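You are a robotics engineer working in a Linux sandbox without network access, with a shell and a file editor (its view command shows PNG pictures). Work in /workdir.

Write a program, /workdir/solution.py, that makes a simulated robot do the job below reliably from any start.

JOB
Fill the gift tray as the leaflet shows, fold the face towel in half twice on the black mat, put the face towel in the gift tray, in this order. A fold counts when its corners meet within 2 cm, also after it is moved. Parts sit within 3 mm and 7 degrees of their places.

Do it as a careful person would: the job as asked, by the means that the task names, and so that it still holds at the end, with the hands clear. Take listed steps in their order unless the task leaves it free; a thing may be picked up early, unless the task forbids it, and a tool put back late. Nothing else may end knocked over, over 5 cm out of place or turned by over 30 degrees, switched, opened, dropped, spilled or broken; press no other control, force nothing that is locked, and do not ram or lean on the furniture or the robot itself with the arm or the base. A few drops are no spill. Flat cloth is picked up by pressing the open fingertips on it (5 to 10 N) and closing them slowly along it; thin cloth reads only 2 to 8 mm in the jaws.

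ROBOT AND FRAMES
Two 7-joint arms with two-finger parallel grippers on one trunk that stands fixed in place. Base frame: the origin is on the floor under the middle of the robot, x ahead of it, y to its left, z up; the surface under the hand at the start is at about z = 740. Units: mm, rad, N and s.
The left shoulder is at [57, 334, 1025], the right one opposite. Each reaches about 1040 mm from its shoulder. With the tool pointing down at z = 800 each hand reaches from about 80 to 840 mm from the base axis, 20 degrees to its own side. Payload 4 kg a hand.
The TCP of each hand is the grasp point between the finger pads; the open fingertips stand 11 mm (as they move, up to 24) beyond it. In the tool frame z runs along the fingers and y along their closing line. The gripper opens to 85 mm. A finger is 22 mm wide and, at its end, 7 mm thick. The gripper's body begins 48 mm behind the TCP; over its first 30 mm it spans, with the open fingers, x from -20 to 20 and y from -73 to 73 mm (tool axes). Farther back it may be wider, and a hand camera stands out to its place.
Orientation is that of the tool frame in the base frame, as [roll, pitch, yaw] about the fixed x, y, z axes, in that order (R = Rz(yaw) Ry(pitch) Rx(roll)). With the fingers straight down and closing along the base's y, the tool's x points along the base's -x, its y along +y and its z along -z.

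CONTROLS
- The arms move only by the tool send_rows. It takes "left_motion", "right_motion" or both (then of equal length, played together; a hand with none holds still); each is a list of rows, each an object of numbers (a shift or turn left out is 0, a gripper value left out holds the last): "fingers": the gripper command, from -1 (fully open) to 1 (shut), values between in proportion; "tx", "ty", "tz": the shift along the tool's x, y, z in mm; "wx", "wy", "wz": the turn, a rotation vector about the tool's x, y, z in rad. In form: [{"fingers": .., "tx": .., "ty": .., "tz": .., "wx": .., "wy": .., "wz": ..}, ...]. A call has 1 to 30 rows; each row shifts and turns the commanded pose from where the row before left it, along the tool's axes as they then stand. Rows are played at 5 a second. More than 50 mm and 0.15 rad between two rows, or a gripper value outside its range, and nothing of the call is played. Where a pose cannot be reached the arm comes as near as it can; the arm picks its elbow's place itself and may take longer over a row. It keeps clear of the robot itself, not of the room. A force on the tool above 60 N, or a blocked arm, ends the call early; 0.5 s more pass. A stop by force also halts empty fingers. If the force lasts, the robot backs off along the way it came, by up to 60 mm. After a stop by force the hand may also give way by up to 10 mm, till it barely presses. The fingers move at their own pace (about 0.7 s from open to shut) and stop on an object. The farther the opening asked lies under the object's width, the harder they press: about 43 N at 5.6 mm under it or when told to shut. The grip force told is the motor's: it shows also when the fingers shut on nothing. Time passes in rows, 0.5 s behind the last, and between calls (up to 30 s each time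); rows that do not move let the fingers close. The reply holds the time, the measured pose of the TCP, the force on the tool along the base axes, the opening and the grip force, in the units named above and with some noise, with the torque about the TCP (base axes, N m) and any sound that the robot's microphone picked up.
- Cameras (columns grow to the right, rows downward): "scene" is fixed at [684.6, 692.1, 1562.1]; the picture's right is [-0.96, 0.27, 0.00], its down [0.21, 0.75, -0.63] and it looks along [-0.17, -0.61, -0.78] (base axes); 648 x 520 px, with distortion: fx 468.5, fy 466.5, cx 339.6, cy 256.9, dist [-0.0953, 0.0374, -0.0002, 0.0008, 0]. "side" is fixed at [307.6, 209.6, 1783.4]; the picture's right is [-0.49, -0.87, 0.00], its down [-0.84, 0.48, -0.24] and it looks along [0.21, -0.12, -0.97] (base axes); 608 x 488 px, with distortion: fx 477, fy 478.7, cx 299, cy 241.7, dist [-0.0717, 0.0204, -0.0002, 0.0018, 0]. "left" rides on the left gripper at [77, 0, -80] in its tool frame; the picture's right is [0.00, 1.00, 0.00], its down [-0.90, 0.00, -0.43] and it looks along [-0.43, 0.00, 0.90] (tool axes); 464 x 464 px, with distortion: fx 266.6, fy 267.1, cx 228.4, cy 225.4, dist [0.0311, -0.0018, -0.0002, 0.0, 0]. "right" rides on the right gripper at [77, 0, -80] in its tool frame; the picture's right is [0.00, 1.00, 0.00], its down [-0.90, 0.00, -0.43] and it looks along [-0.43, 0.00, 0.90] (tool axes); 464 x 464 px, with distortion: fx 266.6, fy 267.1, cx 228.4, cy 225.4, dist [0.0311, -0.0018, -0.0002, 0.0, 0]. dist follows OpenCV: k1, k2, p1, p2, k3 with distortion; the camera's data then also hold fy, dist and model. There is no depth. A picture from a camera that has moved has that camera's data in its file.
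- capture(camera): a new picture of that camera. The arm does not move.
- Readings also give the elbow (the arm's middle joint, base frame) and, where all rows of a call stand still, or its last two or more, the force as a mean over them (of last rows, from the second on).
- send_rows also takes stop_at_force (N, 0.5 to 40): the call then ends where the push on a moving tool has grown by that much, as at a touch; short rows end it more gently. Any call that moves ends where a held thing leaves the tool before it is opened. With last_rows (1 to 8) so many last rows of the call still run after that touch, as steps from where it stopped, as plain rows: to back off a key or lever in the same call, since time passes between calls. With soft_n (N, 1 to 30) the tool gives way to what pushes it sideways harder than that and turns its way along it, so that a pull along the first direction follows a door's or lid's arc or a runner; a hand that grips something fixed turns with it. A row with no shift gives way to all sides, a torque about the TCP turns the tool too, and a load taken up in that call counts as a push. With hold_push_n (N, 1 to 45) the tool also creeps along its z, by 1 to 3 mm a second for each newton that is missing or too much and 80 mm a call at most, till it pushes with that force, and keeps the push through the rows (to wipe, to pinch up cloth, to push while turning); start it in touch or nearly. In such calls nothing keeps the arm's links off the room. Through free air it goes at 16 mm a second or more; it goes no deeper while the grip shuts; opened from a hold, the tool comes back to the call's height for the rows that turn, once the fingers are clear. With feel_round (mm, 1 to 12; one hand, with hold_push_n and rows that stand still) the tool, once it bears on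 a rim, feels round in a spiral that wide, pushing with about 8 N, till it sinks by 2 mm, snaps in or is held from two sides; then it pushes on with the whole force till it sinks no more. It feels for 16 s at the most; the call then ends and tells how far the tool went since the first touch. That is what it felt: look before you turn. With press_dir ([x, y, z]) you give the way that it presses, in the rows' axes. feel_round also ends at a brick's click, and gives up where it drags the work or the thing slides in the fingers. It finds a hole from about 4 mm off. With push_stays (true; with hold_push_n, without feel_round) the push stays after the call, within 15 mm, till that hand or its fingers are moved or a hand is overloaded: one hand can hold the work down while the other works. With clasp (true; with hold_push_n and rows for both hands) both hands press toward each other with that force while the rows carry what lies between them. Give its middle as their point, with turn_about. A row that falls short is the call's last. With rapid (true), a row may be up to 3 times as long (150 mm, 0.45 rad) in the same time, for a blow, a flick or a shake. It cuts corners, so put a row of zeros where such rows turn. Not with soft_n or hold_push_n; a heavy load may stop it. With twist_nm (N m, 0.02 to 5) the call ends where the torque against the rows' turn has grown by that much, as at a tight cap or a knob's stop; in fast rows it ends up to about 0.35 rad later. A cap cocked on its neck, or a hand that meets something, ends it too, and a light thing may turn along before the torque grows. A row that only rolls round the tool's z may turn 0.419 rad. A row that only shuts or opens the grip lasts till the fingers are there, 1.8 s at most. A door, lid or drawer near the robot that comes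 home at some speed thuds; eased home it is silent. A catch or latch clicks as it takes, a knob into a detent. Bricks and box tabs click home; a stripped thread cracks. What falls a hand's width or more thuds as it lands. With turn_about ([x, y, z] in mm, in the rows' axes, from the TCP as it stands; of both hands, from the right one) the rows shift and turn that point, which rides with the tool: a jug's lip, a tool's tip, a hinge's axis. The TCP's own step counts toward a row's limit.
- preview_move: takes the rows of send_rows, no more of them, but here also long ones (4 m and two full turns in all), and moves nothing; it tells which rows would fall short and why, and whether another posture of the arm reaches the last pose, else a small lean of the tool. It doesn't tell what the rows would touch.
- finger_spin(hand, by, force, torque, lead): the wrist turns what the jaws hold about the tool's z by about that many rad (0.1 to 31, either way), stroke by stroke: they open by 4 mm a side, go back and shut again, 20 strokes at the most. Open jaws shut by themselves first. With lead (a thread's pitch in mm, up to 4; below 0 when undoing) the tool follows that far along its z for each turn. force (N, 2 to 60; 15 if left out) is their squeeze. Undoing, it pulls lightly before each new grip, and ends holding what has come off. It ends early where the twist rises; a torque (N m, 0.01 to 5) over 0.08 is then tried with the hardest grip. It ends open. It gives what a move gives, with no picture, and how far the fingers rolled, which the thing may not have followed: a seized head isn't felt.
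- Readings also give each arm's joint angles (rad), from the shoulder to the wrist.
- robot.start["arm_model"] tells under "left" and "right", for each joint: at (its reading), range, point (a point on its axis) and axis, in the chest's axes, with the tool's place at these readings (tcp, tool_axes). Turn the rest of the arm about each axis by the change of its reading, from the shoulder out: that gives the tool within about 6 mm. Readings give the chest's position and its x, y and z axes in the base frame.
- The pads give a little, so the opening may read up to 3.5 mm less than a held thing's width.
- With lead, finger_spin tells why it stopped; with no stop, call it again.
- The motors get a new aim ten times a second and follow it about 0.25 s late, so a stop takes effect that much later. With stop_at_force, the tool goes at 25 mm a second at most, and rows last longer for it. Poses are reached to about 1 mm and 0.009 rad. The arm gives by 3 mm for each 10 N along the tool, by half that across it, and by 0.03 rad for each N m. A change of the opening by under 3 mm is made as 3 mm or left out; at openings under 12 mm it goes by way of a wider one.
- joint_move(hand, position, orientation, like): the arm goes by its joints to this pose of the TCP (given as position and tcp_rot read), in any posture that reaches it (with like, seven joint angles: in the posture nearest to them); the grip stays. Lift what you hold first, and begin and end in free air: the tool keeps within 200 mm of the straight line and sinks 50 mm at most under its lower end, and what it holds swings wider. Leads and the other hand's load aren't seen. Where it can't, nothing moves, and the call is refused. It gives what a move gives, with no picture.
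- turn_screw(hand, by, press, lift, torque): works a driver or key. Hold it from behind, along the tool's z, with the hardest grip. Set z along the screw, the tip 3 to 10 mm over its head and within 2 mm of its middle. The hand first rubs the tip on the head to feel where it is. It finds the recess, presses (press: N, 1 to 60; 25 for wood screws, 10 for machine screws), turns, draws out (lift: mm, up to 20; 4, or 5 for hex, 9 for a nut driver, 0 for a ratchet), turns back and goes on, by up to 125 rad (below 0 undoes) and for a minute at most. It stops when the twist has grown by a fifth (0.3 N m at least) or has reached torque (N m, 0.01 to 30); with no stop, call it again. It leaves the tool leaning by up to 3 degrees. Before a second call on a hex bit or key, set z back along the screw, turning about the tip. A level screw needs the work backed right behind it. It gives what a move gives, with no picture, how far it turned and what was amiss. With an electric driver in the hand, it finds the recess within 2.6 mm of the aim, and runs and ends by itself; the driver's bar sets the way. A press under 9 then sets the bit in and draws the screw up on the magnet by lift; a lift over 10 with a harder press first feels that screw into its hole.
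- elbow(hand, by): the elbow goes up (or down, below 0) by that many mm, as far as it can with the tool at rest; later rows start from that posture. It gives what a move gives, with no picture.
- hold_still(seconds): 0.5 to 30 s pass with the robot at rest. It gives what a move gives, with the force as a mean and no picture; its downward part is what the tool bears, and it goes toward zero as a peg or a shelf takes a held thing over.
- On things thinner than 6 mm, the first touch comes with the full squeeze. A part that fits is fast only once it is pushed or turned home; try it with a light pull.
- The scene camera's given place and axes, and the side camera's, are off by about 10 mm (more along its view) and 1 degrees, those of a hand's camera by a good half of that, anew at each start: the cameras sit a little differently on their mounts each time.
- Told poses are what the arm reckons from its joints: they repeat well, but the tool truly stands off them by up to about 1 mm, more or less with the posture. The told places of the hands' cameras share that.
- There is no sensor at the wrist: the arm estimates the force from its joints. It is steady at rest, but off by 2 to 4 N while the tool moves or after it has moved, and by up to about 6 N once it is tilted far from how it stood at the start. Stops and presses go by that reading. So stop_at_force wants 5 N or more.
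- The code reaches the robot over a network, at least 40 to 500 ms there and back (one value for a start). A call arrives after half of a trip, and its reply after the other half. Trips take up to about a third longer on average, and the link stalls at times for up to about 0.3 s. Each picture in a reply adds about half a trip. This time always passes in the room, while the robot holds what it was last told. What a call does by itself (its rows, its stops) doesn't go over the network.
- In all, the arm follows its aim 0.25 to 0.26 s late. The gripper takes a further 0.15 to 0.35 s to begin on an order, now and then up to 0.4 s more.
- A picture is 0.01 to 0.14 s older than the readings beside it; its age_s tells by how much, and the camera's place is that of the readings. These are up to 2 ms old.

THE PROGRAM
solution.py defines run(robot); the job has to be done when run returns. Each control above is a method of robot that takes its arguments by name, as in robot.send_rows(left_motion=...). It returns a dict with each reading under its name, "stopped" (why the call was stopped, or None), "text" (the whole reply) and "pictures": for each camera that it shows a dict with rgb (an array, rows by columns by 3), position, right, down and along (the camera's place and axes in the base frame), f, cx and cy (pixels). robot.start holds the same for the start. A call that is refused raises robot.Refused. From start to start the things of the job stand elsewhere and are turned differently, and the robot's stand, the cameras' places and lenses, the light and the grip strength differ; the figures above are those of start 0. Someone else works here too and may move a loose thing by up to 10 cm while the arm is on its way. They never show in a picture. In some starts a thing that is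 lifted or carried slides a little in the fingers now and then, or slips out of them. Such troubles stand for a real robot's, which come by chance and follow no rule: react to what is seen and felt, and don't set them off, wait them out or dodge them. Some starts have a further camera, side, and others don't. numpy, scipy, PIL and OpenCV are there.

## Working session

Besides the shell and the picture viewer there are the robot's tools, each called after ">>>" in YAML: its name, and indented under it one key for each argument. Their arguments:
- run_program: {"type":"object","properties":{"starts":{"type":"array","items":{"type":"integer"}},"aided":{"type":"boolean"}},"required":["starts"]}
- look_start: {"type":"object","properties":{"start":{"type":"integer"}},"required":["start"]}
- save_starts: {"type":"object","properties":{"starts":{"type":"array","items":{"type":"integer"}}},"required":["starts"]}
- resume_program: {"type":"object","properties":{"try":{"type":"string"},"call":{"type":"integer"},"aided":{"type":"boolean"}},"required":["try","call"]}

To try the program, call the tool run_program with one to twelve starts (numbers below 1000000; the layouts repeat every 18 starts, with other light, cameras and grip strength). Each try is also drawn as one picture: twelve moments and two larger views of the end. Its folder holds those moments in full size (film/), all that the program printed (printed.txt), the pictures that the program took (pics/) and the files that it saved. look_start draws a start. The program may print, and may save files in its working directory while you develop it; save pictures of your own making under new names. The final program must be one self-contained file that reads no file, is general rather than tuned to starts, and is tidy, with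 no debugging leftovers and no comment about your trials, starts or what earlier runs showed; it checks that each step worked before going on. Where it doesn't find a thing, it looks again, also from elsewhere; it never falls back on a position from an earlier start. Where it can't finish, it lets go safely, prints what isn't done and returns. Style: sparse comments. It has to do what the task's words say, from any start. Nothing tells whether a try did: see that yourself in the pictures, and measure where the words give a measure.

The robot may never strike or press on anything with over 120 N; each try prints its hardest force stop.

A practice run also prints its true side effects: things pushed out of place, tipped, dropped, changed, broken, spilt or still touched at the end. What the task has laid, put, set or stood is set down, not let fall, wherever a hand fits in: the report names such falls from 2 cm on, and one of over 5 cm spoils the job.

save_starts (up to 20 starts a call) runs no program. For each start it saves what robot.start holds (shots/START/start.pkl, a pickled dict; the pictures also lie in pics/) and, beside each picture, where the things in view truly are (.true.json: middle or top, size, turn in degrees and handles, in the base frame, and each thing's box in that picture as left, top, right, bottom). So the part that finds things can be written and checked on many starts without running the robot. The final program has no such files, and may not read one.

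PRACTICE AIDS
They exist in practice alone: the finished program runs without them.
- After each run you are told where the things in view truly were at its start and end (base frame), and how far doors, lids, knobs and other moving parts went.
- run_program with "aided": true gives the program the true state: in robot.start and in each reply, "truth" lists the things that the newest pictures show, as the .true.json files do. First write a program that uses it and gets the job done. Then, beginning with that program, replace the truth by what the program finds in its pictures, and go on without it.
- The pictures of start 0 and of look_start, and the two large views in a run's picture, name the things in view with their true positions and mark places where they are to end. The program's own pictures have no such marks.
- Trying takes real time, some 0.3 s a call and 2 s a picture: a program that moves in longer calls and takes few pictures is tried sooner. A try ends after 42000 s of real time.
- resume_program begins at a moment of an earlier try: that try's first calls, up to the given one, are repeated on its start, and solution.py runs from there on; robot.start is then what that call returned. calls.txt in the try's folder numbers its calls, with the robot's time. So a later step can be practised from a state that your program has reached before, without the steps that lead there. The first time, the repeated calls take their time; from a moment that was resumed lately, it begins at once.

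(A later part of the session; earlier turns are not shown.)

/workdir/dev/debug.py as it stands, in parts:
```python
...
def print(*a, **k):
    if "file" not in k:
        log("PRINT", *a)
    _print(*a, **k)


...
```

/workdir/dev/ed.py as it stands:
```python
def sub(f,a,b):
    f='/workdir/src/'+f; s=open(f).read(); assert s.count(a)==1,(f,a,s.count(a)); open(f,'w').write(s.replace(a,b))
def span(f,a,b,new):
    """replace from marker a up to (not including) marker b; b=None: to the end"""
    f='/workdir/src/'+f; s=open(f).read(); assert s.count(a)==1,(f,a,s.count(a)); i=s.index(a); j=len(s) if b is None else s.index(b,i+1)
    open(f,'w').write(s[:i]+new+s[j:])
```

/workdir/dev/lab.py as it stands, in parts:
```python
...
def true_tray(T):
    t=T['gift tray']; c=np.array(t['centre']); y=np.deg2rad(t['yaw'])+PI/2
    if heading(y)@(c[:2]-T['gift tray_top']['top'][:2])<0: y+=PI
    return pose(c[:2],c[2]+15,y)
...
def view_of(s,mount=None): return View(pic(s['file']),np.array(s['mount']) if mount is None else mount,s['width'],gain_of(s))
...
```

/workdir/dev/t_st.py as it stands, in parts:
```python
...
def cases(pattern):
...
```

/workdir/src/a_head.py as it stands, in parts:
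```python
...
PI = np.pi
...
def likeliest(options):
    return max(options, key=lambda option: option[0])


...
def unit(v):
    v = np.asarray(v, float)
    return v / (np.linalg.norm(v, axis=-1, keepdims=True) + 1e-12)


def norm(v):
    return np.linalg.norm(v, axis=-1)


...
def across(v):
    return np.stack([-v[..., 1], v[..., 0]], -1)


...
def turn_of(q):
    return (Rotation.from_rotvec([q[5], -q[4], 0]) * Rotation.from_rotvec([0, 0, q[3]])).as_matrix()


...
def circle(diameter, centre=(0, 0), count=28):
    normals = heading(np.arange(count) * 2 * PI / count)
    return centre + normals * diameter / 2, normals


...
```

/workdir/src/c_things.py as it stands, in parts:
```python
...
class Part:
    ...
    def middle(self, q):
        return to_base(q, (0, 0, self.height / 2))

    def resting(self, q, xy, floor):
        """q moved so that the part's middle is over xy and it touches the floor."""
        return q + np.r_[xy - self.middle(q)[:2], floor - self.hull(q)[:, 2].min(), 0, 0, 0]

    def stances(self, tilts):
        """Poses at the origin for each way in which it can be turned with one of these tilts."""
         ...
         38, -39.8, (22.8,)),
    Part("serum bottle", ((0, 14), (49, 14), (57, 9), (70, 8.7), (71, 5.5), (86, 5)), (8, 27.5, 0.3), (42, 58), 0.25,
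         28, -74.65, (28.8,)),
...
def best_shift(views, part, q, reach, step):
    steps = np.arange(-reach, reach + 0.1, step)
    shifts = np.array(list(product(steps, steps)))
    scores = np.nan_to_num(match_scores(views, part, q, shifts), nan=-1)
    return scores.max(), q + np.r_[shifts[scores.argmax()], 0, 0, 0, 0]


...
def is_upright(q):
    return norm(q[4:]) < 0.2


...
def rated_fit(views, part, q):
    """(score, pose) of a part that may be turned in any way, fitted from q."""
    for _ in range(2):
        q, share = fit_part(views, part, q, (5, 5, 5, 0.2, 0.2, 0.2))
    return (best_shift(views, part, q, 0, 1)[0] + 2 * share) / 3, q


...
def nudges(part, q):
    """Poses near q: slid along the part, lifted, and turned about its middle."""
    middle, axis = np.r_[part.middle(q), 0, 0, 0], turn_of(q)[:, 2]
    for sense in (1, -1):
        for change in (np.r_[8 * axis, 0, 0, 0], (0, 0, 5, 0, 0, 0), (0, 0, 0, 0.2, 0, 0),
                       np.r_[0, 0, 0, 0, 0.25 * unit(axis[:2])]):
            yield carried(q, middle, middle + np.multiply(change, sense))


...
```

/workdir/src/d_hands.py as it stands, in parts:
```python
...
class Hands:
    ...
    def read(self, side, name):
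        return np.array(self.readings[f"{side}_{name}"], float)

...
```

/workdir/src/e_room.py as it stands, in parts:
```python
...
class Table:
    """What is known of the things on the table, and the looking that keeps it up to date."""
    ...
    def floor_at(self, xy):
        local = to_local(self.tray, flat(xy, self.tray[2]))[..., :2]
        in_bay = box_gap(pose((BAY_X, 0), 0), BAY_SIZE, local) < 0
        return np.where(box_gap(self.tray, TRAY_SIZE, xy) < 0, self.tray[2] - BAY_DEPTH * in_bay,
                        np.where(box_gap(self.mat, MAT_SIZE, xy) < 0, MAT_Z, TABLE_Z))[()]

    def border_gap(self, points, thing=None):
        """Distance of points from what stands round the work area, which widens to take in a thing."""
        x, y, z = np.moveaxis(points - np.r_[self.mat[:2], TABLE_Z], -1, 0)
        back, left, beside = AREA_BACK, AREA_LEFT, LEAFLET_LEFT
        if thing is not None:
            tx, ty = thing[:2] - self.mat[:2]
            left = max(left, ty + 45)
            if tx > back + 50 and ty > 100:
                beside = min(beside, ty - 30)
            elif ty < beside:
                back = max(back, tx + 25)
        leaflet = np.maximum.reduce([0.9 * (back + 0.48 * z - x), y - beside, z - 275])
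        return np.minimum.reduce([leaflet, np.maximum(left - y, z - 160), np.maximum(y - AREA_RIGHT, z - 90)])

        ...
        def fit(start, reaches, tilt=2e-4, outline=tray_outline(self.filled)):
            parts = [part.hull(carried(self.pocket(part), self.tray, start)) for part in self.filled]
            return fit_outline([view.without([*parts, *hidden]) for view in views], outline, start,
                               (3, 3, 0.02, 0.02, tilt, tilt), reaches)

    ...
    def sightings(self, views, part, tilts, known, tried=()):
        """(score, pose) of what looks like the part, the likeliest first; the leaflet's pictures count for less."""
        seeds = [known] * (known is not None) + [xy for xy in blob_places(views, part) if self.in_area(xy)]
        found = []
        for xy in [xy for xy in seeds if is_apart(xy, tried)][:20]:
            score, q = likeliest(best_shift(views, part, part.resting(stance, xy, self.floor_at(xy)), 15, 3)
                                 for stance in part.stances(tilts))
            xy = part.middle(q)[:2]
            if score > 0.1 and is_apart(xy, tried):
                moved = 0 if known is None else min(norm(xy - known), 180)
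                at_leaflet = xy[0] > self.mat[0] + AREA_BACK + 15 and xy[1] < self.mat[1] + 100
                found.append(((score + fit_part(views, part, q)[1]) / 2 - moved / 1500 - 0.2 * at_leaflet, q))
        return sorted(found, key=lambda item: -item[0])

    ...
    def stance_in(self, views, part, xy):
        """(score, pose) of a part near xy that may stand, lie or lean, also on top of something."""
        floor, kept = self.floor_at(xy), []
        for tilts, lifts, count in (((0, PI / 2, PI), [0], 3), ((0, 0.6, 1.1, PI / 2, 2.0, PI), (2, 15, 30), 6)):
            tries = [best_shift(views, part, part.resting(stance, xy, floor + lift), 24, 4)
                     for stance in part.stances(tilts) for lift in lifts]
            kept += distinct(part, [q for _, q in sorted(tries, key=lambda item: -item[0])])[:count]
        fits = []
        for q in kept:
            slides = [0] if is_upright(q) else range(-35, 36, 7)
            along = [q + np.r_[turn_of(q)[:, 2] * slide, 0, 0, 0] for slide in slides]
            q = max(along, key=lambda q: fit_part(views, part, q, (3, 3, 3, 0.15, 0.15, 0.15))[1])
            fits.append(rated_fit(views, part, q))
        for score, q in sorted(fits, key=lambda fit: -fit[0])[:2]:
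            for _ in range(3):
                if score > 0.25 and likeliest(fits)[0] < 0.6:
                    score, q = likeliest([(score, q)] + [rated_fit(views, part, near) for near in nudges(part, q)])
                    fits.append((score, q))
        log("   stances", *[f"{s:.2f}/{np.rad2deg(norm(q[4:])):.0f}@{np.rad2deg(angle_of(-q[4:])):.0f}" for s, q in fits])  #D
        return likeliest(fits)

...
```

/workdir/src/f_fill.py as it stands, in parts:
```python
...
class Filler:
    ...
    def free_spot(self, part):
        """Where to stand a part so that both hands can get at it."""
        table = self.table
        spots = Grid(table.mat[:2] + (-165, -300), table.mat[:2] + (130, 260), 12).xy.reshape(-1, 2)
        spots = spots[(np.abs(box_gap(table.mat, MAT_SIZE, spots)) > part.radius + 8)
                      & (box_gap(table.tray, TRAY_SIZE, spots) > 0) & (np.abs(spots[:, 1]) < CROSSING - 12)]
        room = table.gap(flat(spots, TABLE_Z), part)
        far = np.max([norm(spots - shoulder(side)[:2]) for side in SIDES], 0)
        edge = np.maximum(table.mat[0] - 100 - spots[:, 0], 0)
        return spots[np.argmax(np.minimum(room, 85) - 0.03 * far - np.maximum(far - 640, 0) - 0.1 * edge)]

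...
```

```bash
cd /workdir && pkill -f t_ser3; cat > /tmp/e.py <<'EOF'
exec(open('/workdir/dev/ed.py').read())
sub('c_things.py','(42, 58), 0.25,','(42, 58), 0.35,')
sub('e_room.py','''        for tilts, lifts, count in (((0, PI / 2, PI), [0], 3), ((0, 0.6, 1.1, PI / 2, 2.0, PI), (2, 15, 30), 6)):
            tries = [best_shift(views, part, part.resting(stance, xy, floor + lift), 24, 4)
''','''        plain, odd = ((0, PI / 2, PI), [0], 44, 4), ((0, 0.6, 1.1, PI / 2, 2.0, PI), (2, 15, 30), 24, 6)
        for tilts, lifts, reach, count in (plain, odd):
            tries = [best_shift(views, part, part.resting(stance, xy, floor + lift), reach, 4)
''')
EOF
python /tmp/e.py; N=10 timeout 500 python dev/t_ser3.py ex; grep -A3 "^[0-9]* 81[25]\." runs/047_start153/moves.txt | cut -c1-130 | head -4; grep "^[0-9]* 27[0-9]\.\|^[0-9]* 26[0-9]\." runs/047_start153/moves.txt | cut -c1-260 | tail -4; grep -B2 "260.4 measure" runs/047_start153/log.txt | cut -c1-200
```

```text
62 161
047_start157   1658 tilt  90 off  38 0.52/  1/ 90
047_start157   1257 tilt  90 off  34 0.50/  1/ 91
047_start157   1088 tilt  90 off  71 0.43/ 30/105
047_start157   1028 tilt  90 off  27 0.49/  2/ 92
047_start157    961 tilt  90 off  48 0.45/ 33/107
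047_start157    922 tilt  90 off  16 0.51/  1/ 91
047_start157    859 tilt  90 off  18 0.60/  1/ 89
047_start150   2725 tilt  90 off  33 0.51/  7/ 78
047_start150   1378 tilt  90 off  46 0.63/  1/ 91
047_start150    800 tilt  90 off  62 0.42/ 29/ 37
359 812.8 right [ 377.1  -274.6   774.8    -1.61   -0.25    0.  ] miss [-0.8   0.6   0.2  -0.01 -0.    0.  ] w 22.0 21.0 F [-0.9, 
360 815.9 right [328.9   -9.9  803.3   -2.    -0.23   0.1 ] miss [-0.62  0.06  8.13 -0.    0.   -0.  ] w 0.0 17.2 F [-1.2, -0.8, -
361 817.7 right [328.2  -10.3  915.2   -1.99  -0.22   0.1 ] miss [-0.7 -0.4  0.2  0.   0.   0. ] w 0.0 17.1 F [-1.2, -0.2, -1.8] j
362 821.9 left [ 354.8   219.2  1080.      0.01   -0.      0.  ] miss [-0.36 -0.18  0.    0.01 -0.    0.  ] w 85.2 0.1 F [-0.1, 2.
127 266.1 right [332.1  -43.8  768.5   -1.61   0.03   0.9 ] miss [ 0.23  0.02  0.69 -0.   -0.   -0.  ] w 38.5 0.0 F [-0.6, -0.7, -1.3] j [-0.536, 1.372, -0.998, 2.409, -0.243, -0.332, 1.908] elbow [410.1, -546.9, 1113.9] {'stop_at_force': 7} 
128 267.5 right [332.2  -43.8  768.6   -1.61   0.03   0.9 ] miss [ 0.1  0.   0.1  0.  -0.   0. ] w 17.5 21.1 F [-0.6, -0.7, -1.2] j [-0.536, 1.37, -0.998, 2.409, -0.243, -0.332, 1.908] elbow [410.1, -546.9, 1113.9] {} 
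129 276.9 right [316.5  -29.9  856.4   -0.05   0.66  -0.03] miss [ 0.09  0.08 44.95 -0.01  0.01 -0.  ] w 17.5 21.3 F [0.4, -0.3, 2.6] j [1.993, 0.642, 0.897, 2.29, 0.581, 0.264, 1.288] elbow [-38.0, -93.0, 1359.0] {} 
130 278.4 right [315.5  -30.4  915.9   -0.05   0.66  -0.03] miss [-1.  -0.5  0.9 -0.  -0.  -0. ] w 17.5 20.7 F [0.9, -0.3, -0.4] j [2.044, 0.443, 0.913, 2.232, 0.614, 0.49, 1.347] elbow [-17.2, -162.1, 1403.0] {} 
 239.3    twins ['0.919/89', '-0.939/91']
 239.3 relay lip balm 43.57 ('right', array([332.47, -44.72, 768.17,  -1.61,   0.04,   0.9 ]), np.float64(1.5543596914670463))
 260.4 measure right lip balm 0.78 0.75 0.81 [333.62   3.04 752.43   0.     0.06   1.59] err [-0.6 -0.1  0.8] tilt 90
```

```bash
cd /workdir && cat > /tmp/e.py <<'EOF'
exec(open('/workdir/dev/ed.py').read())
sub('e_room.py','''    def border_gap(self''','''    def floor_near(self, xy):
        """The height of what a thing at about xy lies on, which is not one of the tray's thin walls."""
        return self.floor_at(circle(24, xy, 8)[0]).min()

    def border_gap(self''')
sub('e_room.py','floor, kept = self.floor_at(xy), []','floor, kept = self.floor_near(xy), []')
sub('e_room.py','part.resting(stance, xy, self.floor_at(xy)), 15, 3)','part.resting(stance, xy, self.floor_near(xy)), 15, 3)')
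sub('f_fill.py','edge = np.maximum(table.mat[0] - 100 - spots[:, 0], 0)','edge = np.maximum(table.mat[0] - 30 - spots[:, 0], 0)')
sub('f_fill.py','- 0.1 * edge)]','- 0.15 * edge)]')
EOF
python /tmp/e.py; N=12 timeout 560 python dev/t_ser3.py ex
```

```text
62 161
047_start157   1658 tilt  90 off  38 0.52/  1/ 90
047_start157   1257 tilt  90 off  34 0.50/  1/ 91
047_start157   1088 tilt  90 off  71 0.43/ 30/105
047_start157   1028 tilt  90 off  27 0.49/  2/ 92
047_start157    961 tilt  90 off  48 0.45/ 33/107
047_start157    922 tilt  90 off  16 0.51/  1/ 91
047_start157    859 tilt  90 off  18 0.60/  1/ 89
047_start150   2725 tilt  90 off  33 0.51/  7/ 78
047_start150   1378 tilt  90 off  46 0.63/  1/ 91
047_start150    800 tilt  90 off  62 0.42/ 29/ 37
047_start149   2223 tilt   0 off   1 0.62/  2/  1
047_start149   1851 tilt  90 off  13 0.58/  2/ 91
```

```bash
cd /workdir && cat > dev/t_ser4.py <<'EOF'
__name__='x'; exec(open('/workdir/dev/t_st.py').read())
for run,tt in (('047_start150',799.8),('047_start157',961.2)):
  for d,t,p,xy,ss,mat,tray in cases(run):
    if abs(t-tt)>.2: continue
    T=ss[-1]['truth']; c=np.array(T[p.name]['centre'],float); table=Table(None); table.mat,table.tray=mat,true_tray(T); vs=[view_of(s) for s in ss]
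    S=table.sightings(vs,p,(0,PI/2,PI),xy); print([(round(s,2),(p.middle(q)-c).round()) for s,q in S[:4]])
    seed=next((p.middle(q)[:2] for _,q in S if norm(p.middle(q)[:2]-xy)<90),xy)
    tr=sorted([best_shift(vs,p,p.resting(st,seed,table.floor_near(seed)),44,4) for st in p.stances((0,PI/2,PI))],key=lambda a:-a[0])
    for s,q in tr[:7]: print('  ',round(s,2),(p.middle(q)-c).round(),turn_of(q)[:,2], round(rated_fit(vs,p,q)[0],2))
EOF
python dev/t_ser4.py
```

```text
[(np.float64(0.44), array([ 5., -1.,  1.])), (np.float64(0.44), array([8., 5., 1.])), (np.float64(0.41), array([27., -4.,  1.])), (np.float64(0.19), array([22., 55., 30.]))]
   0.68 [29. -5.  1.] [ 0.92 -0.38  0.  ] 0.42
   0.66 [29. -5.  1.] [ 1. -0.  0.] 0.45
   0.65 [ 5. -1.  1.] [-1.  0.  0.] 0.41
   0.61 [ 5. -1.  1.] [-0.92  0.38  0.  ] 0.43
   0.52 [29. -5.  1.] [ 0.71 -0.71  0.  ] 0.33
   0.48 [29. -5.  1.] [0.92 0.38 0.  ] 0.35
   0.46 [ 5. -1.  1.] [-0.71  0.71 -0.  ] 0.32
[(np.float64(0.41), array([23., 21., -1.])), (np.float64(0.38), array([25., 21., 24.])), (np.float64(0.36), array([28., 25., 24.])), (np.float64(0.36), array([20., 16., -1.]))]
   0.53 [23. 21. -1.] [0.71 0.71 0.  ] 0.38
   0.49 [27. 21. 28.] [0. 0. 1.] 0.33
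   0.47 [23. 21. -1.] [0.92 0.38 0.  ] 0.33
   0.43 [23. 25. -1.] [ 0.71 -0.71  0.  ] 0.23
   0.42 [27. 29. -1.] [ 0. -1.  0.] 0.28
   0.41 [23. 21. -1.] [ 1. -0.  0.] 0.26
   0.41 [23. 25. -1.] [ 0.92 -0.38  0.  ] 0.26
```

```bash
cd /workdir && cat > /tmp/e.py <<'EOF'
exec(open('/workdir/dev/ed.py').read())
span('e_room.py','''        for q in kept:
            slides''','''            for _ in range(3):
                if score > 0.25''','''        for q in kept:
            slides = [0] if is_upright(q) else range(-28, 29, 7)
            fits.append(likeliest(rated_fit(views, part, q + np.r_[turn_of(q)[:, 2] * by, 0, 0, 0]) for by in slides))
        for score, q in sorted(fits, key=lambda fit: -fit[0])[:4]:
''')
sub('c_things.py','''        for change in (np.r_[8 * axis, 0, 0, 0], (0, 0, 5, 0, 0, 0), (0, 0, 0, 0.2, 0, 0),
                       np.r_[0, 0, 0, 0, 0.25 * unit(axis[:2])]):''','''        for change in (np.r_[8 * axis, 0, 0, 0], np.r_[4 * across(axis), 0, 0, 0, 0], (0, 0, 5, 0, 0, 0),
                       (0, 0, 0, 0.2, 0, 0), np.r_[0, 0, 0, 0, 0.25 * unit(axis[:2])]):''')
EOF
python /tmp/e.py; N=10 timeout 560 python dev/t_ser3.py ex
```

```text
62 161
047_start157   1658 tilt  90 off  38 0.53/  1/ 90
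047_start157   1257 tilt  90 off  34 0.50/  1/ 91
047_start157   1088 tilt  90 off  71 0.43/ 30/105
047_start157   1028 tilt  90 off  27 0.49/  2/ 92
047_start157    961 tilt  90 off  48 0.45/ 33/107
047_start157    922 tilt  90 off  16 0.51/  1/ 91
047_start157    859 tilt  90 off  18 0.60/  1/ 89
047_start150   2725 tilt  90 off  33 0.63/  1/ 90
047_start150   1378 tilt  90 off  46 0.64/  1/ 91
047_start150    800 tilt  90 off  62 0.66/  0/ 90
```

```bash
cd /workdir && (python dev/t_st.py "045_start15[47]" "part.name[0]!='s' and int(t)%3==0" 2>&1 | grep -v stances > /tmp/st.txt &) ; cat src/g_cloth.py src/h_towel.py | grep -v '#D$'
```

```text
# ---------------------------------------------------------------- the towel in pictures

TOWEL_SHORT, TOWEL_LONG = 250.0, 350.0
CLOTH_Z = 746.0


@dataclass(frozen=True)
class Corner:
    place: np.ndarray
    inward: np.ndarray
    flaw: float     # 0 for a sharp right angle with straight sides, over 4 for a poor one
    angle: float = PI / 2
    held_by: str = None


def towel_image(view):
    """0 to 1: how much of each pixel is towel."""
    yellow, chroma = view.tint(*TOWEL_TINT), view.sat * view.val
    usual = np.median(chroma[yellow > 0.9]) if (yellow > 0.9).any() else 1.0
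    not_wood = band(1 - view.rgb[..., 2] / (view.rgb[..., 1] + 1e-3), 0.32, 9, 0.06)
    return band(view.hue, *TOWEL_TINT[:2], 4) * np.minimum(chroma / min(0.8 * usual, 0.3), not_wood)


class Outline:
    """The towel's outline on the plane at z, counterclockwise, a point to every 2 mm."""

    def __init__(self, view, centre, z=CLOTH_Z):
        self.view, self.z = view, z
        grid = Grid(np.subtract(centre, 400), np.add(centre, 400), 1.6)
        towel, seen = grid.plan([view], towel_image, z)
        contours = cv2.findContours((towel > 0.5).astype(np.uint8), cv2.RETR_EXTERNAL, cv2.CHAIN_APPROX_NONE)[0]
        cells = max(contours, key=cv2.contourArea, default=np.zeros((1, 1, 2), np.int32))
        self.area = cv2.contourArea(cells) * grid.cell ** 2
        if self.area < 2500:
            raise Unseen("it is not to be seen")
        cells = cells[::-1 if cv2.contourArea(cells, True) < 0 else 1, 0]
        ring = gaussian_filter1d(grid.low + cells * grid.cell, 1.2, axis=0, mode="wrap")
        run = np.r_[0, np.cumsum(norm(np.diff(ring, axis=0)))]
        self.points = np.stack([np.interp(np.arange(0, run[-1], 2.0), run, column) for column in ring.T], -1)
        seen = cv2.erode(seen.astype(np.uint8), np.ones((5, 5)))
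        self.seen = sample(seen.astype(np.float32), grid.cells(self.points)) > 0.99
        self.centre = self.points.mean(0)

    def corners(self):
        points, count = self.points, len(self.points)
        back, ahead = (unit(np.roll(points, shift, 0) - points) for shift in (9, -9))
        sharpness = np.where(np.sum(across(ahead) * back, 1) > 0, np.sum(back * ahead, 1), -1)
        found = []
        for i in np.flatnonzero((sharpness == maximum_filter1d(sharpness, 17, mode="wrap")) & (sharpness > -0.75)):
            arms = [(i + sense * np.arange(4, 21)) % count for sense in (-1, 1)]
            if not self.seen[i]:
                continue
            middles = [points[arm].mean(0) for arm in arms]
            ways = [unit(points[arm[9:]].mean(0) - points[arm[:8]].mean(0)) for arm in arms]
            bent = sum(np.std(points[arm] @ across(way)) for arm, way in zip(arms, ways))
            angle = np.arccos(np.clip(ways[0] @ ways[1], -1, 1))
            normals = across(np.array(ways))
            meet = np.linalg.lstsq(normals, np.sum(normals * middles, 1), rcond=0.1)[0]
            blunt = norm(meet - points[i])
            inward = unit(middles[0] + middles[1] - 2 * points[i]) if blunt > 6 else unit(ways[0] + ways[1])
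            found.append(Corner(meet if blunt < 6 else points[i] - inward, inward,
                                abs(angle - PI / 2) / 0.17 + bent / 0.7 + max(blunt - 2, 0) / 1.5, angle))
        return sorted(found, key=lambda corner: corner.flaw)

    def corner_near(self, xy, within):
        near = [corner for corner in self.corners() if norm(corner.place - xy) < within]
        return min(near, key=lambda corner: corner.flaw + norm(corner.place - xy) * 4 / within, default=None)

    def edge_share(self, start, end):
        """How much of the way between two places runs along an edge of the cloth that is in view."""
        way = unit(end - start)
        along, aside = np.arange(40, norm(end - start) - 40, 3.0), np.arange(-16, 16.1, 1.0)
        uv = self.view.project(flat(start + along[:, None, None] * way + aside[:, None] * across(way), self.z + 3))
        shade = gaussian_filter1d(np.log(sample(self.view.rgb, uv).sum(-1) + 0.1), 1.5, axis=0)
        slope = np.abs(shade[:, 3:] - shade[:, :-3])
        seen = sample(self.view.clear, uv).min(1) > 0.99
        total = 0 * slope[0]
        for row in np.minimum(slope[seen] / 0.1, 1):
            total = np.maximum(total, maximum_filter1d(total, 3) - 0.3) + row
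        return total.max() / max(seen.sum(), 40)

    def box(self):
        """The four corners of the smallest rectangle round it: near right, far right, far left, near left."""
        corners = cv2.boxPoints(cv2.minAreaRect(self.points.astype(np.float32))).astype(float)
        return corners[np.argsort(angle_of(corners - corners.mean(0)))]

    def axes(self):
        """The directions of its box, away from the robot and to the left, and its size along them."""
        box = self.box()
        sides = np.array([box[1] - box[0], box[3] - box[0]])
        return unit(sides), norm(sides)

    def reach(self, origin, way, within=12.0):
        """How far the cloth reaches from a place in a direction; NaN if its edge there is not in view."""
        offsets = self.points[self.seen] - origin
        ahead = offsets[np.abs(offsets @ across(way)) < within] @ way
        ahead = ahead[ahead > max(ahead.max(initial=0) - 8, 10)]
        return np.median(ahead) if len(ahead) > 3 else np.nan

    def width(self, origin, way):
        return self.reach(origin, way) + self.reach(origin, -way)

    def square_corner(self, near, ways):
        """Where two edges meet near a place, given the directions in which they face."""
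        inside = near - 36 * np.sum(ways, 0)
        misses = np.nan_to_num([self.reach(inside, way, 14) - 36 for way in ways])
        return near + (misses * (np.abs(misses) < 25)) @ np.array(ways)

    def stack(self, *ways):
        """The corner from which the edges run in about those directions."""
        axes, box = self.axes()[0], self.box()
        ways = np.array([max([*axes, *-axes], key=np.asarray(way).dot) for way in ways])
        return Stack(self.square_corner(box[np.argmin(box @ ways.sum(0))], -ways), ways)


class Stack:
    """The layers' corners near a place, from which `ways` run along the towel's end and its open side."""

    def __init__(self, place, ways):
        self.place, self.ways, self.grid = place, ways, Grid((-22, -22), (86, 86), 1.0)
        self.xy = place + self.grid.xy @ ways

    def plan(self, view, z):
        """On the plane at z: the shading, where towel is seen, and where the view is clear."""
        uv = view.project(flat(self.xy, z))
        red, green, blue = np.moveaxis(sample(view.rgb, uv), -1, 0)
        clear = sample(view.clear, uv) > 0.99
        yellow = cv2.GaussianBlur((2 * green - red - blue) / (green + 0.02), (0, 0), 1)
        towel = clear & (yellow > 0.66 * np.median(yellow[clear & (self.grid.xy.min(-1) > 15)]))
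        return np.log(np.maximum(green - blue / 2, 0) + 0.05), towel.astype(np.uint8), clear.astype(np.uint8)

    def cover(self, views, z):
        """The patch of the plane at z that all the views show as towel."""
        _, towel, clear = np.sum([self.plan(view, z) for view in views], 0)
        cover = cv2.morphologyEx((towel >= np.maximum(clear, 1)).astype(np.uint8), cv2.MORPH_OPEN, np.ones((3, 3)))
        patches = cv2.connectedComponents(cover)[1]
        return patches == np.bincount(patches[cover > 0]).argmax()

    def tips(self, views, z):
        cover = self.cover(views, z)
        return self.xy[cover][np.argmin(self.grid.xy[cover] @ [(1, 0.5), (0.5, 1)], 0)]

    def corners(self, view, z):
        """The corners in a view from above: places from which two steps in the shading run."""
        shade, towel, clear = self.plan(view, z)
        valid = cv2.erode(clear, np.ones((15, 15))) * cv2.dilate(towel, np.ones((5, 5)))
        detail = cv2.GaussianBlur(shade, (0, 0), 0.8) - cv2.GaussianBlur(shade, (0, 0), 3)
        rise = np.stack(np.gradient(detail)[::-1], -1) * valid[..., None]

        def step(way, inward):
            steps = np.clip(rise @ inward / 0.015, -1, 1).astype(np.float32)
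            return np.mean([sample(steps, self.grid.cells(self.grid.xy + run * way)) for run in range(2, 22)], 0)

        arms = [np.max([step(way, sense * across(way)) for way in heading(angle + np.linspace(-0.4, 0.4, 11))], 0)
                for angle, sense in ((0, 1), (PI / 2, -1))]
        score = cv2.GaussianBlur(np.minimum(*arms), (0, 0), 1)
        peaks = (score == cv2.dilate(score, np.ones((5, 5)))) & (score > 0.7 * score.max())
        cover = self.cover([view], z)
        jutting = (cover * valid > 0) & (cv2.GaussianBlur(cover.astype(np.float32), (0, 0), 2.5) < 0.46)
        return np.vstack([self.xy[peaks | (jutting & (self.grid.xy.max(-1) < 45))], self.tips([view], z)])


# ---------------------------------------------------------------- holding cloth

PINCH_Z = 768.5     # of the TCP, with the fingertips on one layer
HANG_Z = 1190.0
DEPTH = 14.0        # of a pinch from the edge that the jaws close across
INSET = 20.0        # of a pinch from the corner
STACK_OPENING = 73.0    # of jaws that gather all four layers


@dataclass(frozen=True)
class Pinch:
    place: np.ndarray
    ridge: np.ndarray       # the jaws close across this direction
    opening: float = 36.0
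    layers: int = 1
    tilt: tuple = (0.0, 0.0)
    push: float = 7.0


def corner_pinches(corner):
    """The ways to take a corner: across either of its edges, or across its tip if that is folded."""
    if corner.angle < 1.15:
        return [Pinch(corner.place + 30 * corner.inward, corner.inward, 44.0)]
    ridges = {sense: heading(angle_of(corner.inward) + sense * min(corner.angle, 2.0) / 2) for sense in (1, -1)}
    return [Pinch(corner.place + INSET * ridge - sense * DEPTH * across(ridge), ridge)
            for sense, ridge in ridges.items()]


class Cloth:
    """Looking at the towel, and taking, moving and letting go of it."""

    def __init__(self, table):
        self.table, self.hands = table, table.hands
        self.trail = {}     # for each hand that holds cloth, the angle from its yaw to where the cloth runs
        self.released = None

    def outline(self, side, z=CLOTH_Z):
        hidden = [part.hull(q) for part, q in self.table.places.items()]
        hidden += [to_base(self.hands.pose(other), gripper_points(10)[:-24]) for other in self.trail if other != side]
        return Outline(self.hands.look(side).without(hidden), self.hands.pose(side)[:2], z)

    def look_past(self, side):
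        """A view without the cloth that this hand holds."""
        view = self.hands.look(side)
        towel = cv2.erode((towel_image(view) > 0.3).astype(np.uint8), np.ones((5, 5)))
        view.clear[cv2.dilate(towel, np.ones((13, 13))) > 0] = 0
        return view

    def overview(self, xy, height=1140.0, z=CLOTH_Z, side="left"):
        """The outline from a hand that goes over xy."""
        goal = self.table.outlook(side, xy, height)
        if not self.trail:
            self.table.make_room(side, goal, xy - (0, 100 * SIGN[side]))
        self.hands.travel({side: goal}, OVER_Z, {side: OPEN}, 80)
        outline = self.outline(side, z)
        return outline

    def find(self, xy):
        """The whole outline of the towel, which was last near xy."""
        mat = self.table.mat[:2]
        for place in (xy, mat - (0, 250), mat + (0, 250), mat + (130, 0), mat - (130, 0)):
            try:
                outline = self.overview(place - (35, 0), side=self.nearer_hand(place))
                if outline.seen.all():
                    return outline
                return self.overview(outline.centre - (35, 0), 1180, side=self.nearer_hand(outline.centre))
            except Unseen:
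                continue
        raise Unseen("it is not to be seen")

    def peep(self, side, point, way):
        """A view of a point from low down, looking that way."""
        yaw = nearest_yaw(side, point, easy_yaw(side, point, angle_of(way)))
        poses = [leaned(side, hand_at(point + flat(-(15 + 0.8 * rise) * heading(yaw), 49 + rise), yaw, lean))
                 for lean in (0.2, 0, -0.2) for rise in (0, 15, 30, 60)]
        q = max(poses, key=lambda q: min(self.table.gap(to_base(q, gripper_points(OPEN))).min(), 8))
        return self.table.look_from({side: q})[side]

    def corner_gap(self, side, stack, layers, from_the_sides=False):
        """How far apart the corners of a stack are. The lowest may only show from the sides."""
        table, floor = self.table, self.table.floor_at(stack.place + 30 * stack.ways.sum(0))
        yaw = nearest_yaw(side, stack.place, easy_yaw(side, stack.place, angle_of(stack.ways[1])))
        view, = table.views_round(side, stack.place + 6 * stack.ways[0] + 138 * heading(yaw), [yaw], 875)
        corners = [stack.corners(view, floor + 4.5 * layers)]
        if from_the_sides:
            views = [self.peep(side, flat(stack.place + 25 * other, floor + 10), way)
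                     for way, other in permutations(stack.ways[::-1])]
            corners.append(stack.tips(views, floor + 4))
        return diameter_of(np.vstack(corners))

    def nearer_hand(self, xy):
        return "left" if xy[1] > self.table.mat[1] - 90 else "right"

    def pinch_poses(self, side, pinch):
        """(cost, pose) for each way to make a pinch; the camera is best over the ridge."""
        for yaw in wrist_yaws(side, pinch.place, angle_of(pinch.ridge), PI):
            q = leaned(side, pose(pinch.place, PINCH_Z + self.table.floor_at(pinch.place) - MAT_Z, yaw, pinch.tilt))
            q[:2] -= 22 * q[4:]
            gap = self.table.gap(to_base(q, gripper_points(pinch.opening))).min()
            uneven = abs((q[4:] - pinch.tilt) @ across(pinch.ridge))
            lean = norm(q[4:] - pinch.tilt)
            yield max(8 - gap, 0) + 3 * (heading(yaw) @ pinch.ridge > 0) + 30 * uneven + 40 * lean ** 2, q

    def pinch_pose(self, side, pinch):
        return cheapest(self.pinch_poses(side, pinch))

    def pinch(self, side, pinch, q=None):
        hands, q = self.hands, self.pinch_pose(side, pinch)[1] if q is None else q
        hands.travel({side: raised(q, 16 + 8 * pinch.layers)}, 880, {side: pinch.opening})
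        self.trail[side] = wrap(angle_of(pinch.ridge) - q[3])
        if not hands.move({side: raised(q, -14)}, step=4, stop_at_force=5):
            raise Trouble("the fingers found no towel")
        insist(self.gather, side, pinch)
        if hands.width(side) < 1.5:
            raise Trouble("the fingers did not get hold of the towel")

    def gather(self, side, pinch):
        """Close the fingers slowly while they press on the cloth."""
        opening = self.hands.width(side)
        widths = np.linspace(opening, 0, max(round(opening / 3.6), 1) + 1)[1:]
        if pinch.layers > 2:
            widths = np.r_[[opening] * 7, widths, [0] * 3]
        self.hands.play({side: [self.hands.pose(side)] * len(widths)}, {side: widths}, hold_push_n=pinch.push)

    def corner_pinch(self, side, corner, along):
        """(cost, pinch) for a corner; `along` is the edge to be held, or None."""
        options = []
        for pinch in corner_pinches(corner):
            off = 0 if along is None else np.arccos(np.clip(pinch.ridge @ along, -1, 1))
            if along is not None and off < 0.25 and corner.angle > 1.15:
                pinch = replace(pinch, ridge=along)
            liked = pinch.ridge @ (0, -SIGN[side])
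            options.append((self.pinch_pose(side, pinch)[0] + 40 * off - liked, pinch))
        return cheapest(options)

    def take_corner(self, side, corner, along=None):
        """Look at a corner from close by, and pinch it."""
        q = self.pinch_pose(side, self.corner_pinch(side, corner, along)[1])[1]
        self.hands.travel({side: at_height(q, 880)}, 880, {side: OPEN})
        close = self.outline(side).corner_near(corner.place, 35)
        if close is None:
            raise Trouble("the towel's corner is not where it was")
        self.pinch(side, self.corner_pinch(side, close, along)[1])
        self.trail[side] = wrap(angle_of(close.inward if along is None else along) - self.hands.pose(side)[3])

    def holding(self, side, xy, z, inward):
        """The pose that holds the cloth at xy with the cloth leaving the fingers in that direction."""
        now, yaw = self.hands.pose(side)[3], angle_of(np.asarray(inward, float)) - self.trail[side]
        yaw = now + wrap(yaw - now) if len(self.trail) > 1 else easy_yaw(side, xy, yaw)
        q = pose(xy, z, nearest_yaw(side, xy, yaw))
        while q[2] < OVER_Z and self.table.gap(to_base(leaned(side, q), gripper_points(45))).min() < 5:
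            q = raised(q, 5)
        return q

    def both(self, centre, span, z):
        """Poses for both hands side by side, with the cloth running from one to the other."""
        return {side: self.holding(side, np.add(centre, (0, SIGN[side] * span / 2)), z, (0, -SIGN[side]))
                for side in SIDES}

    def span(self):
        return norm(self.hands.pose("left")[:3] - self.hands.pose("right")[:3])

    def move(self, goals, step=30.0, **options):
        touched = self.hands.move(goals, step=step, **options)
        if any(self.hands.width(side) < 1.5 for side in self.trail):
            raise Slip("it slipped out of the fingers")
        return touched

    def sweep(self, stops, step=25.0):
        self.move({side: [stop[side] for stop in stops] for side in stops[0]}, step)

    def release(self, *sides, towards=(0.0, 0.0)):
        """Open the fingers. With `towards` the hands move that way, so that no finger pushes the cloth back."""
        hands, towards = self.hands, np.asarray(towards)
        for side in sides:
            self.trail.pop(side, None)
        self.released = hands.pose(*sides)[:2] if len(sides) == 1 else None
        shares = np.arange(1, 10) / 9
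        hands.play({side: [shifted(hands.pose(side), 24 * share * towards) for share in shares] for side in sides},
                   {side: hands.width(side) + 40 * shares for side in sides})
        hands.move({side: shifted(raised(hands.pose(side), 36), 20 * towards) for side in sides}, step=10)
        hands.move({side: raised(hands.pose(side), 80) for side in sides})

    def release_stack(self, side, inward):
        """Let go of several layers: the inner finger pins them down while the outer one moves away."""
        hands = self.hands
        hands.play({side: [hands.pose(side)] * 7}, hold_push_n=7)
        del self.trail[side]
        q, widths = hands.pose(side), np.linspace(hands.width(side), STACK_OPENING, 15)
        sense = np.sign(turn_of(q)[:2, 1] @ inward)
        tips = to_base(q, np.stack([0 * widths, sense * widths / 2, -tip_length(widths)], -1))
        hands.play({side: [q + np.r_[tips[0] - tip, 0, 0, 0] for tip in tips[1:]]}, {side: widths[1:]}, hold_push_n=6)
        hands.move({side: raised(hands.pose(side), 32)}, step=8)
        hands.move({side: raised(hands.pose(side), 80)})

    def let_go(self):
        """Lay down on the mat what the hands still hold, and lift them."""
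        hands, centre = self.hands, self.table.mat[:2] + (0, 90)
        for side in [side for side in self.trail if hands.width(side) < 1.5]:
            self.release(side)
        height = max((hands.pose(side)[2] for side in self.trail), default=0)
        if height > 880:
            stops = [(centre + (90, 0), height), (centre - (140, 0), PINCH_Z + 28)]
            if len(self.trail) > 1:
                self.sweep([self.both(xy, self.span(), z) for xy, z in stops])
            else:
                side, = self.trail
                self.table.make_room(side, centre)
                self.sweep([{side: self.holding(side, xy, z, (1, 0))} for xy, z in stops])
        if self.trail:
            self.release(*self.trail)

    def withdraw(self):
        with suppress(Trouble):
            insist(self.let_go)
        self.hands.let_go()
        self.trail.clear()


# ---------------------------------------------------------------- spreading the towel out

class Spreader:
    def __init__(self, cloth):
        self.cloth, self.table, self.hands = cloth, cloth.table, cloth.hands
        self.tried = []

    def tries_at(self, xy):
        return sum(norm(xy - place) < 20 for place in self.tried[-3:])

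    def right_edge(self):
        """The least y at which the towel and the hands keep clear of the tray."""
        table = self.table
        tray = to_base(table.tray, flat(rectangle(TRAY_SIZE, inset=0)[0]))[:, 1].max()
        parts = max([part.hull(table.pocket(part))[:, 1].max() for part in table.filled], default=-np.inf)
        return max(table.mat[1] - TOWEL_LONG / 2, tray + 24, parts + 44)

    def middle(self):
        return np.array([self.table.mat[0], self.right_edge() + TOWEL_LONG / 2])

    def is_spread(self, outline):
        corners = [outline.corner_near(xy, 22) for xy in outline.box()]
        if any(corner is None for corner in corners):
            return False
        places = np.array([corner.place for corner in corners])
        misses = norm(places - np.roll(places, -1, 0)) - [TOWEL_SHORT, TOWEL_LONG] * 2
        return (np.abs(misses).max() < 14 and max(corner.flaw for corner in corners) < 9
                and outline.area > 0.96 * TOWEL_LONG * TOWEL_SHORT and abs(outline.axes()[0][0, 1]) < 0.2
                and norm(places.mean(0) - self.middle()) < 55)

    def spread(self):
        """Bring the towel to lie flat on the mat, a long side towards the robot, and return its outline."""
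        for attempt in range(12):
            outline = self.cloth.find(self.middle())
            if self.is_spread(outline):
                return outline
            if box_gap(self.table.mat, MAT_SIZE, outline.centre) > 30 or outline.centre[1] < self.right_edge():
                self.fetch(outline)
            elif corners := self.long_side(outline, 8 + 2 * attempt) or self.long_side(self.lay_diagonal(outline), 14):
                self.tried += [corner.place for corner in corners.values()]
                self.lay_flat(corners)
            self.cloth.let_go()
        raise Trouble("it does not come to lie flat")

    def fetch(self, outline):
        """Take the towel anywhere and lift it over the mat."""
        cloth = self.cloth
        places = [xy for xy in Grid(outline.centre - 120, outline.centre + 120, 30).xy.reshape(-1, 2)
                  if cv2.pointPolygonTest(outline.points.astype(np.float32), xy.tolist(), True) > 20]
        pinches = [Pinch(xy, ridge, 56.0, 8)
                   for xy in places + [outline.centre] for ridge in heading(np.arange(4) * PI / 4)]
        side, pinch = min(product(SIDES, pinches),
                          key=lambda option: cloth.pinch_pose(*option)[0] + 10 * self.tries_at(option[1].place))
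        self.tried.append(pinch.place)
        self.table.make_room(side, pinch.place, self.middle())
        cloth.pinch(side, pinch)
        cloth.move({side: at_height(self.hands.pose(side), 1130)}, slack=80)

    def loose_corner(self, outline):
        """The corner that is likeliest to be one of the towel's own, and has not just been tried."""
        def cost(corner):
            hung = 0 if self.cloth.released is None else norm(corner.place - self.cloth.released)
            return (corner.flaw - norm(corner.place - outline.centre) / 12 - hung / 25 + 6 * self.tries_at(corner.place)
                    + self.cloth.corner_pinch("left", corner, None)[0] / 2)

        corner = min(outline.corners(), key=cost, default=None)
        if corner is None:
            raise Trouble("it shows no corner")
        self.tried.append(corner.place)
        return corner

    def trail_out(self):
        """Hang the towel from the left hand and draw it along the table.

        Returns the corner at its tail or None, and whether it is long enough to be held by the opposite one.
        """
        cloth, table, way = self.cloth, self.table, unit((-0.35, 1))
        start = np.array([table.mat[0] + 25, max(self.right_edge() + 10, table.mat[1] - 60)])
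        table.make_room("left", start)
        cloth.move({"left": [raised(self.hands.pose("left"), 60), cloth.holding("left", start, HANG_Z, -way)]})
        cloth.move({"left": cloth.holding("left", start + 400 * way, 965, -way)}, 22)
        self.hands.travel({"right": table.outlook("right", start + 70 * way, 960)}, 960, {"right": OPEN}, 80)
        try:
            outline = cloth.outline("right")
        except Unseen:
            return None, False
        tip = outline.points[np.argmin(outline.points @ way)]
        return outline.corner_near(tip, 25), (tip - start) @ way < 128

    def lay_diagonal(self, outline):
        """Get hold of two opposite corners and lay the towel down between them; the right hand keeps its hold."""
        cloth, table, hands = self.cloth, self.table, self.hands
        corner = self.loose_corner(outline)
        for _ in range(5):
            table.make_room("left", corner.place)
            cloth.take_corner("left", corner)
            corner, opposite = self.trail_out()
            if corner and opposite:
                break
            if corner:
                cloth.move({"left": at_height(hands.pose("left") - [0, 40, 0, 0, 0, 0], PINCH_Z + 45)}, 22)
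            cloth.let_go()
            corner = corner or self.loose_corner(cloth.find(self.middle()))
        else:
            raise Trouble("its corners do not come apart")
        cloth.take_corner("right", corner)
        span = np.hypot(TOWEL_LONG, TOWEL_SHORT) - 2 * np.hypot(INSET, DEPTH)
        limit = table.mat[1] + AREA_LEFT - 65
        right = np.clip(limit - span, self.right_edge() + 12, self.right_edge() + 34)
        room = min(limit - right, span)
        front, middle, back = (np.array([table.mat[0] + x, right + room / 2]) for x in (-175, -35, 115))
        cloth.move({"right": raised(hands.pose("right"), 40)})
        cloth.sweep([cloth.both(middle, span - 70, 1010)])
        cloth.move(cloth.both(middle, span, 1010), 4, stop_at_force=6)
        span = cloth.span()
        cloth.sweep([cloth.both(front, span, 1000), cloth.both(back, min(span, room), PINCH_Z + 8)])
        cloth.release("left")
        return cloth.overview(back + (-140, 60), 1060)

    def long_side(self, outline, worst_flaw):
        """For each hand a corner of a long side that nothing covers, or None."""
        corners = [corner for corner in outline.corners() if corner.flaw < worst_flaw]
        for side, trail in self.cloth.trail.items():
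            q = self.hands.pose(side)
            corners.append(Corner(q[:2] - INSET * heading(q[3] + trail), heading(q[3] + trail), 0.0, held_by=side))
        options = []
        for left, right in permutations(corners, 2):
            way = left.place - right.place
            off = abs(norm(way) - TOWEL_LONG + 20 * bool(right.held_by))
            again = self.tries_at(left.place) and self.tries_at(right.place) and not right.held_by
            if way[1] > 150 and off < (45 if right.held_by else 28) and not again:
                share = outline.edge_share(left.place, right.place)
                if share > 0.7:
                    options.append(((left.flaw + right.flaw) / 60 + off / 150 - share, {"left": left, "right": right}))
        return cheapest(options)[1]

    def lay_flat(self, corners):
        """Take a long side by its corners and draw the towel out on the mat towards the robot."""
        cloth, hands, middle = self.cloth, self.hands, self.middle()
        if "right" in cloth.trail and not corners["right"].held_by:
            cloth.release("right")
        for side in SIDES:
            if side not in cloth.trail:
                cloth.take_corner(side, corners[side], unit(corners[OTHER[side]].place - corners[side].place))
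        cloth.move({side: raised(hands.pose(side), 50) for side in SIDES})
        cloth.sweep([cloth.both(middle + (100, 0), 280, 1050)])
        cloth.move(cloth.both(middle + (100, 0), TOWEL_LONG - 2 * INSET + 2, 1050), 4, stop_at_force=6)
        span = cloth.span()
        cloth.sweep([cloth.both(middle + (x, 0), span, z) for x, z in ((165, 1010), (-85, 800), (-115, PINCH_Z + 5))])
        cloth.release(*SIDES)
```

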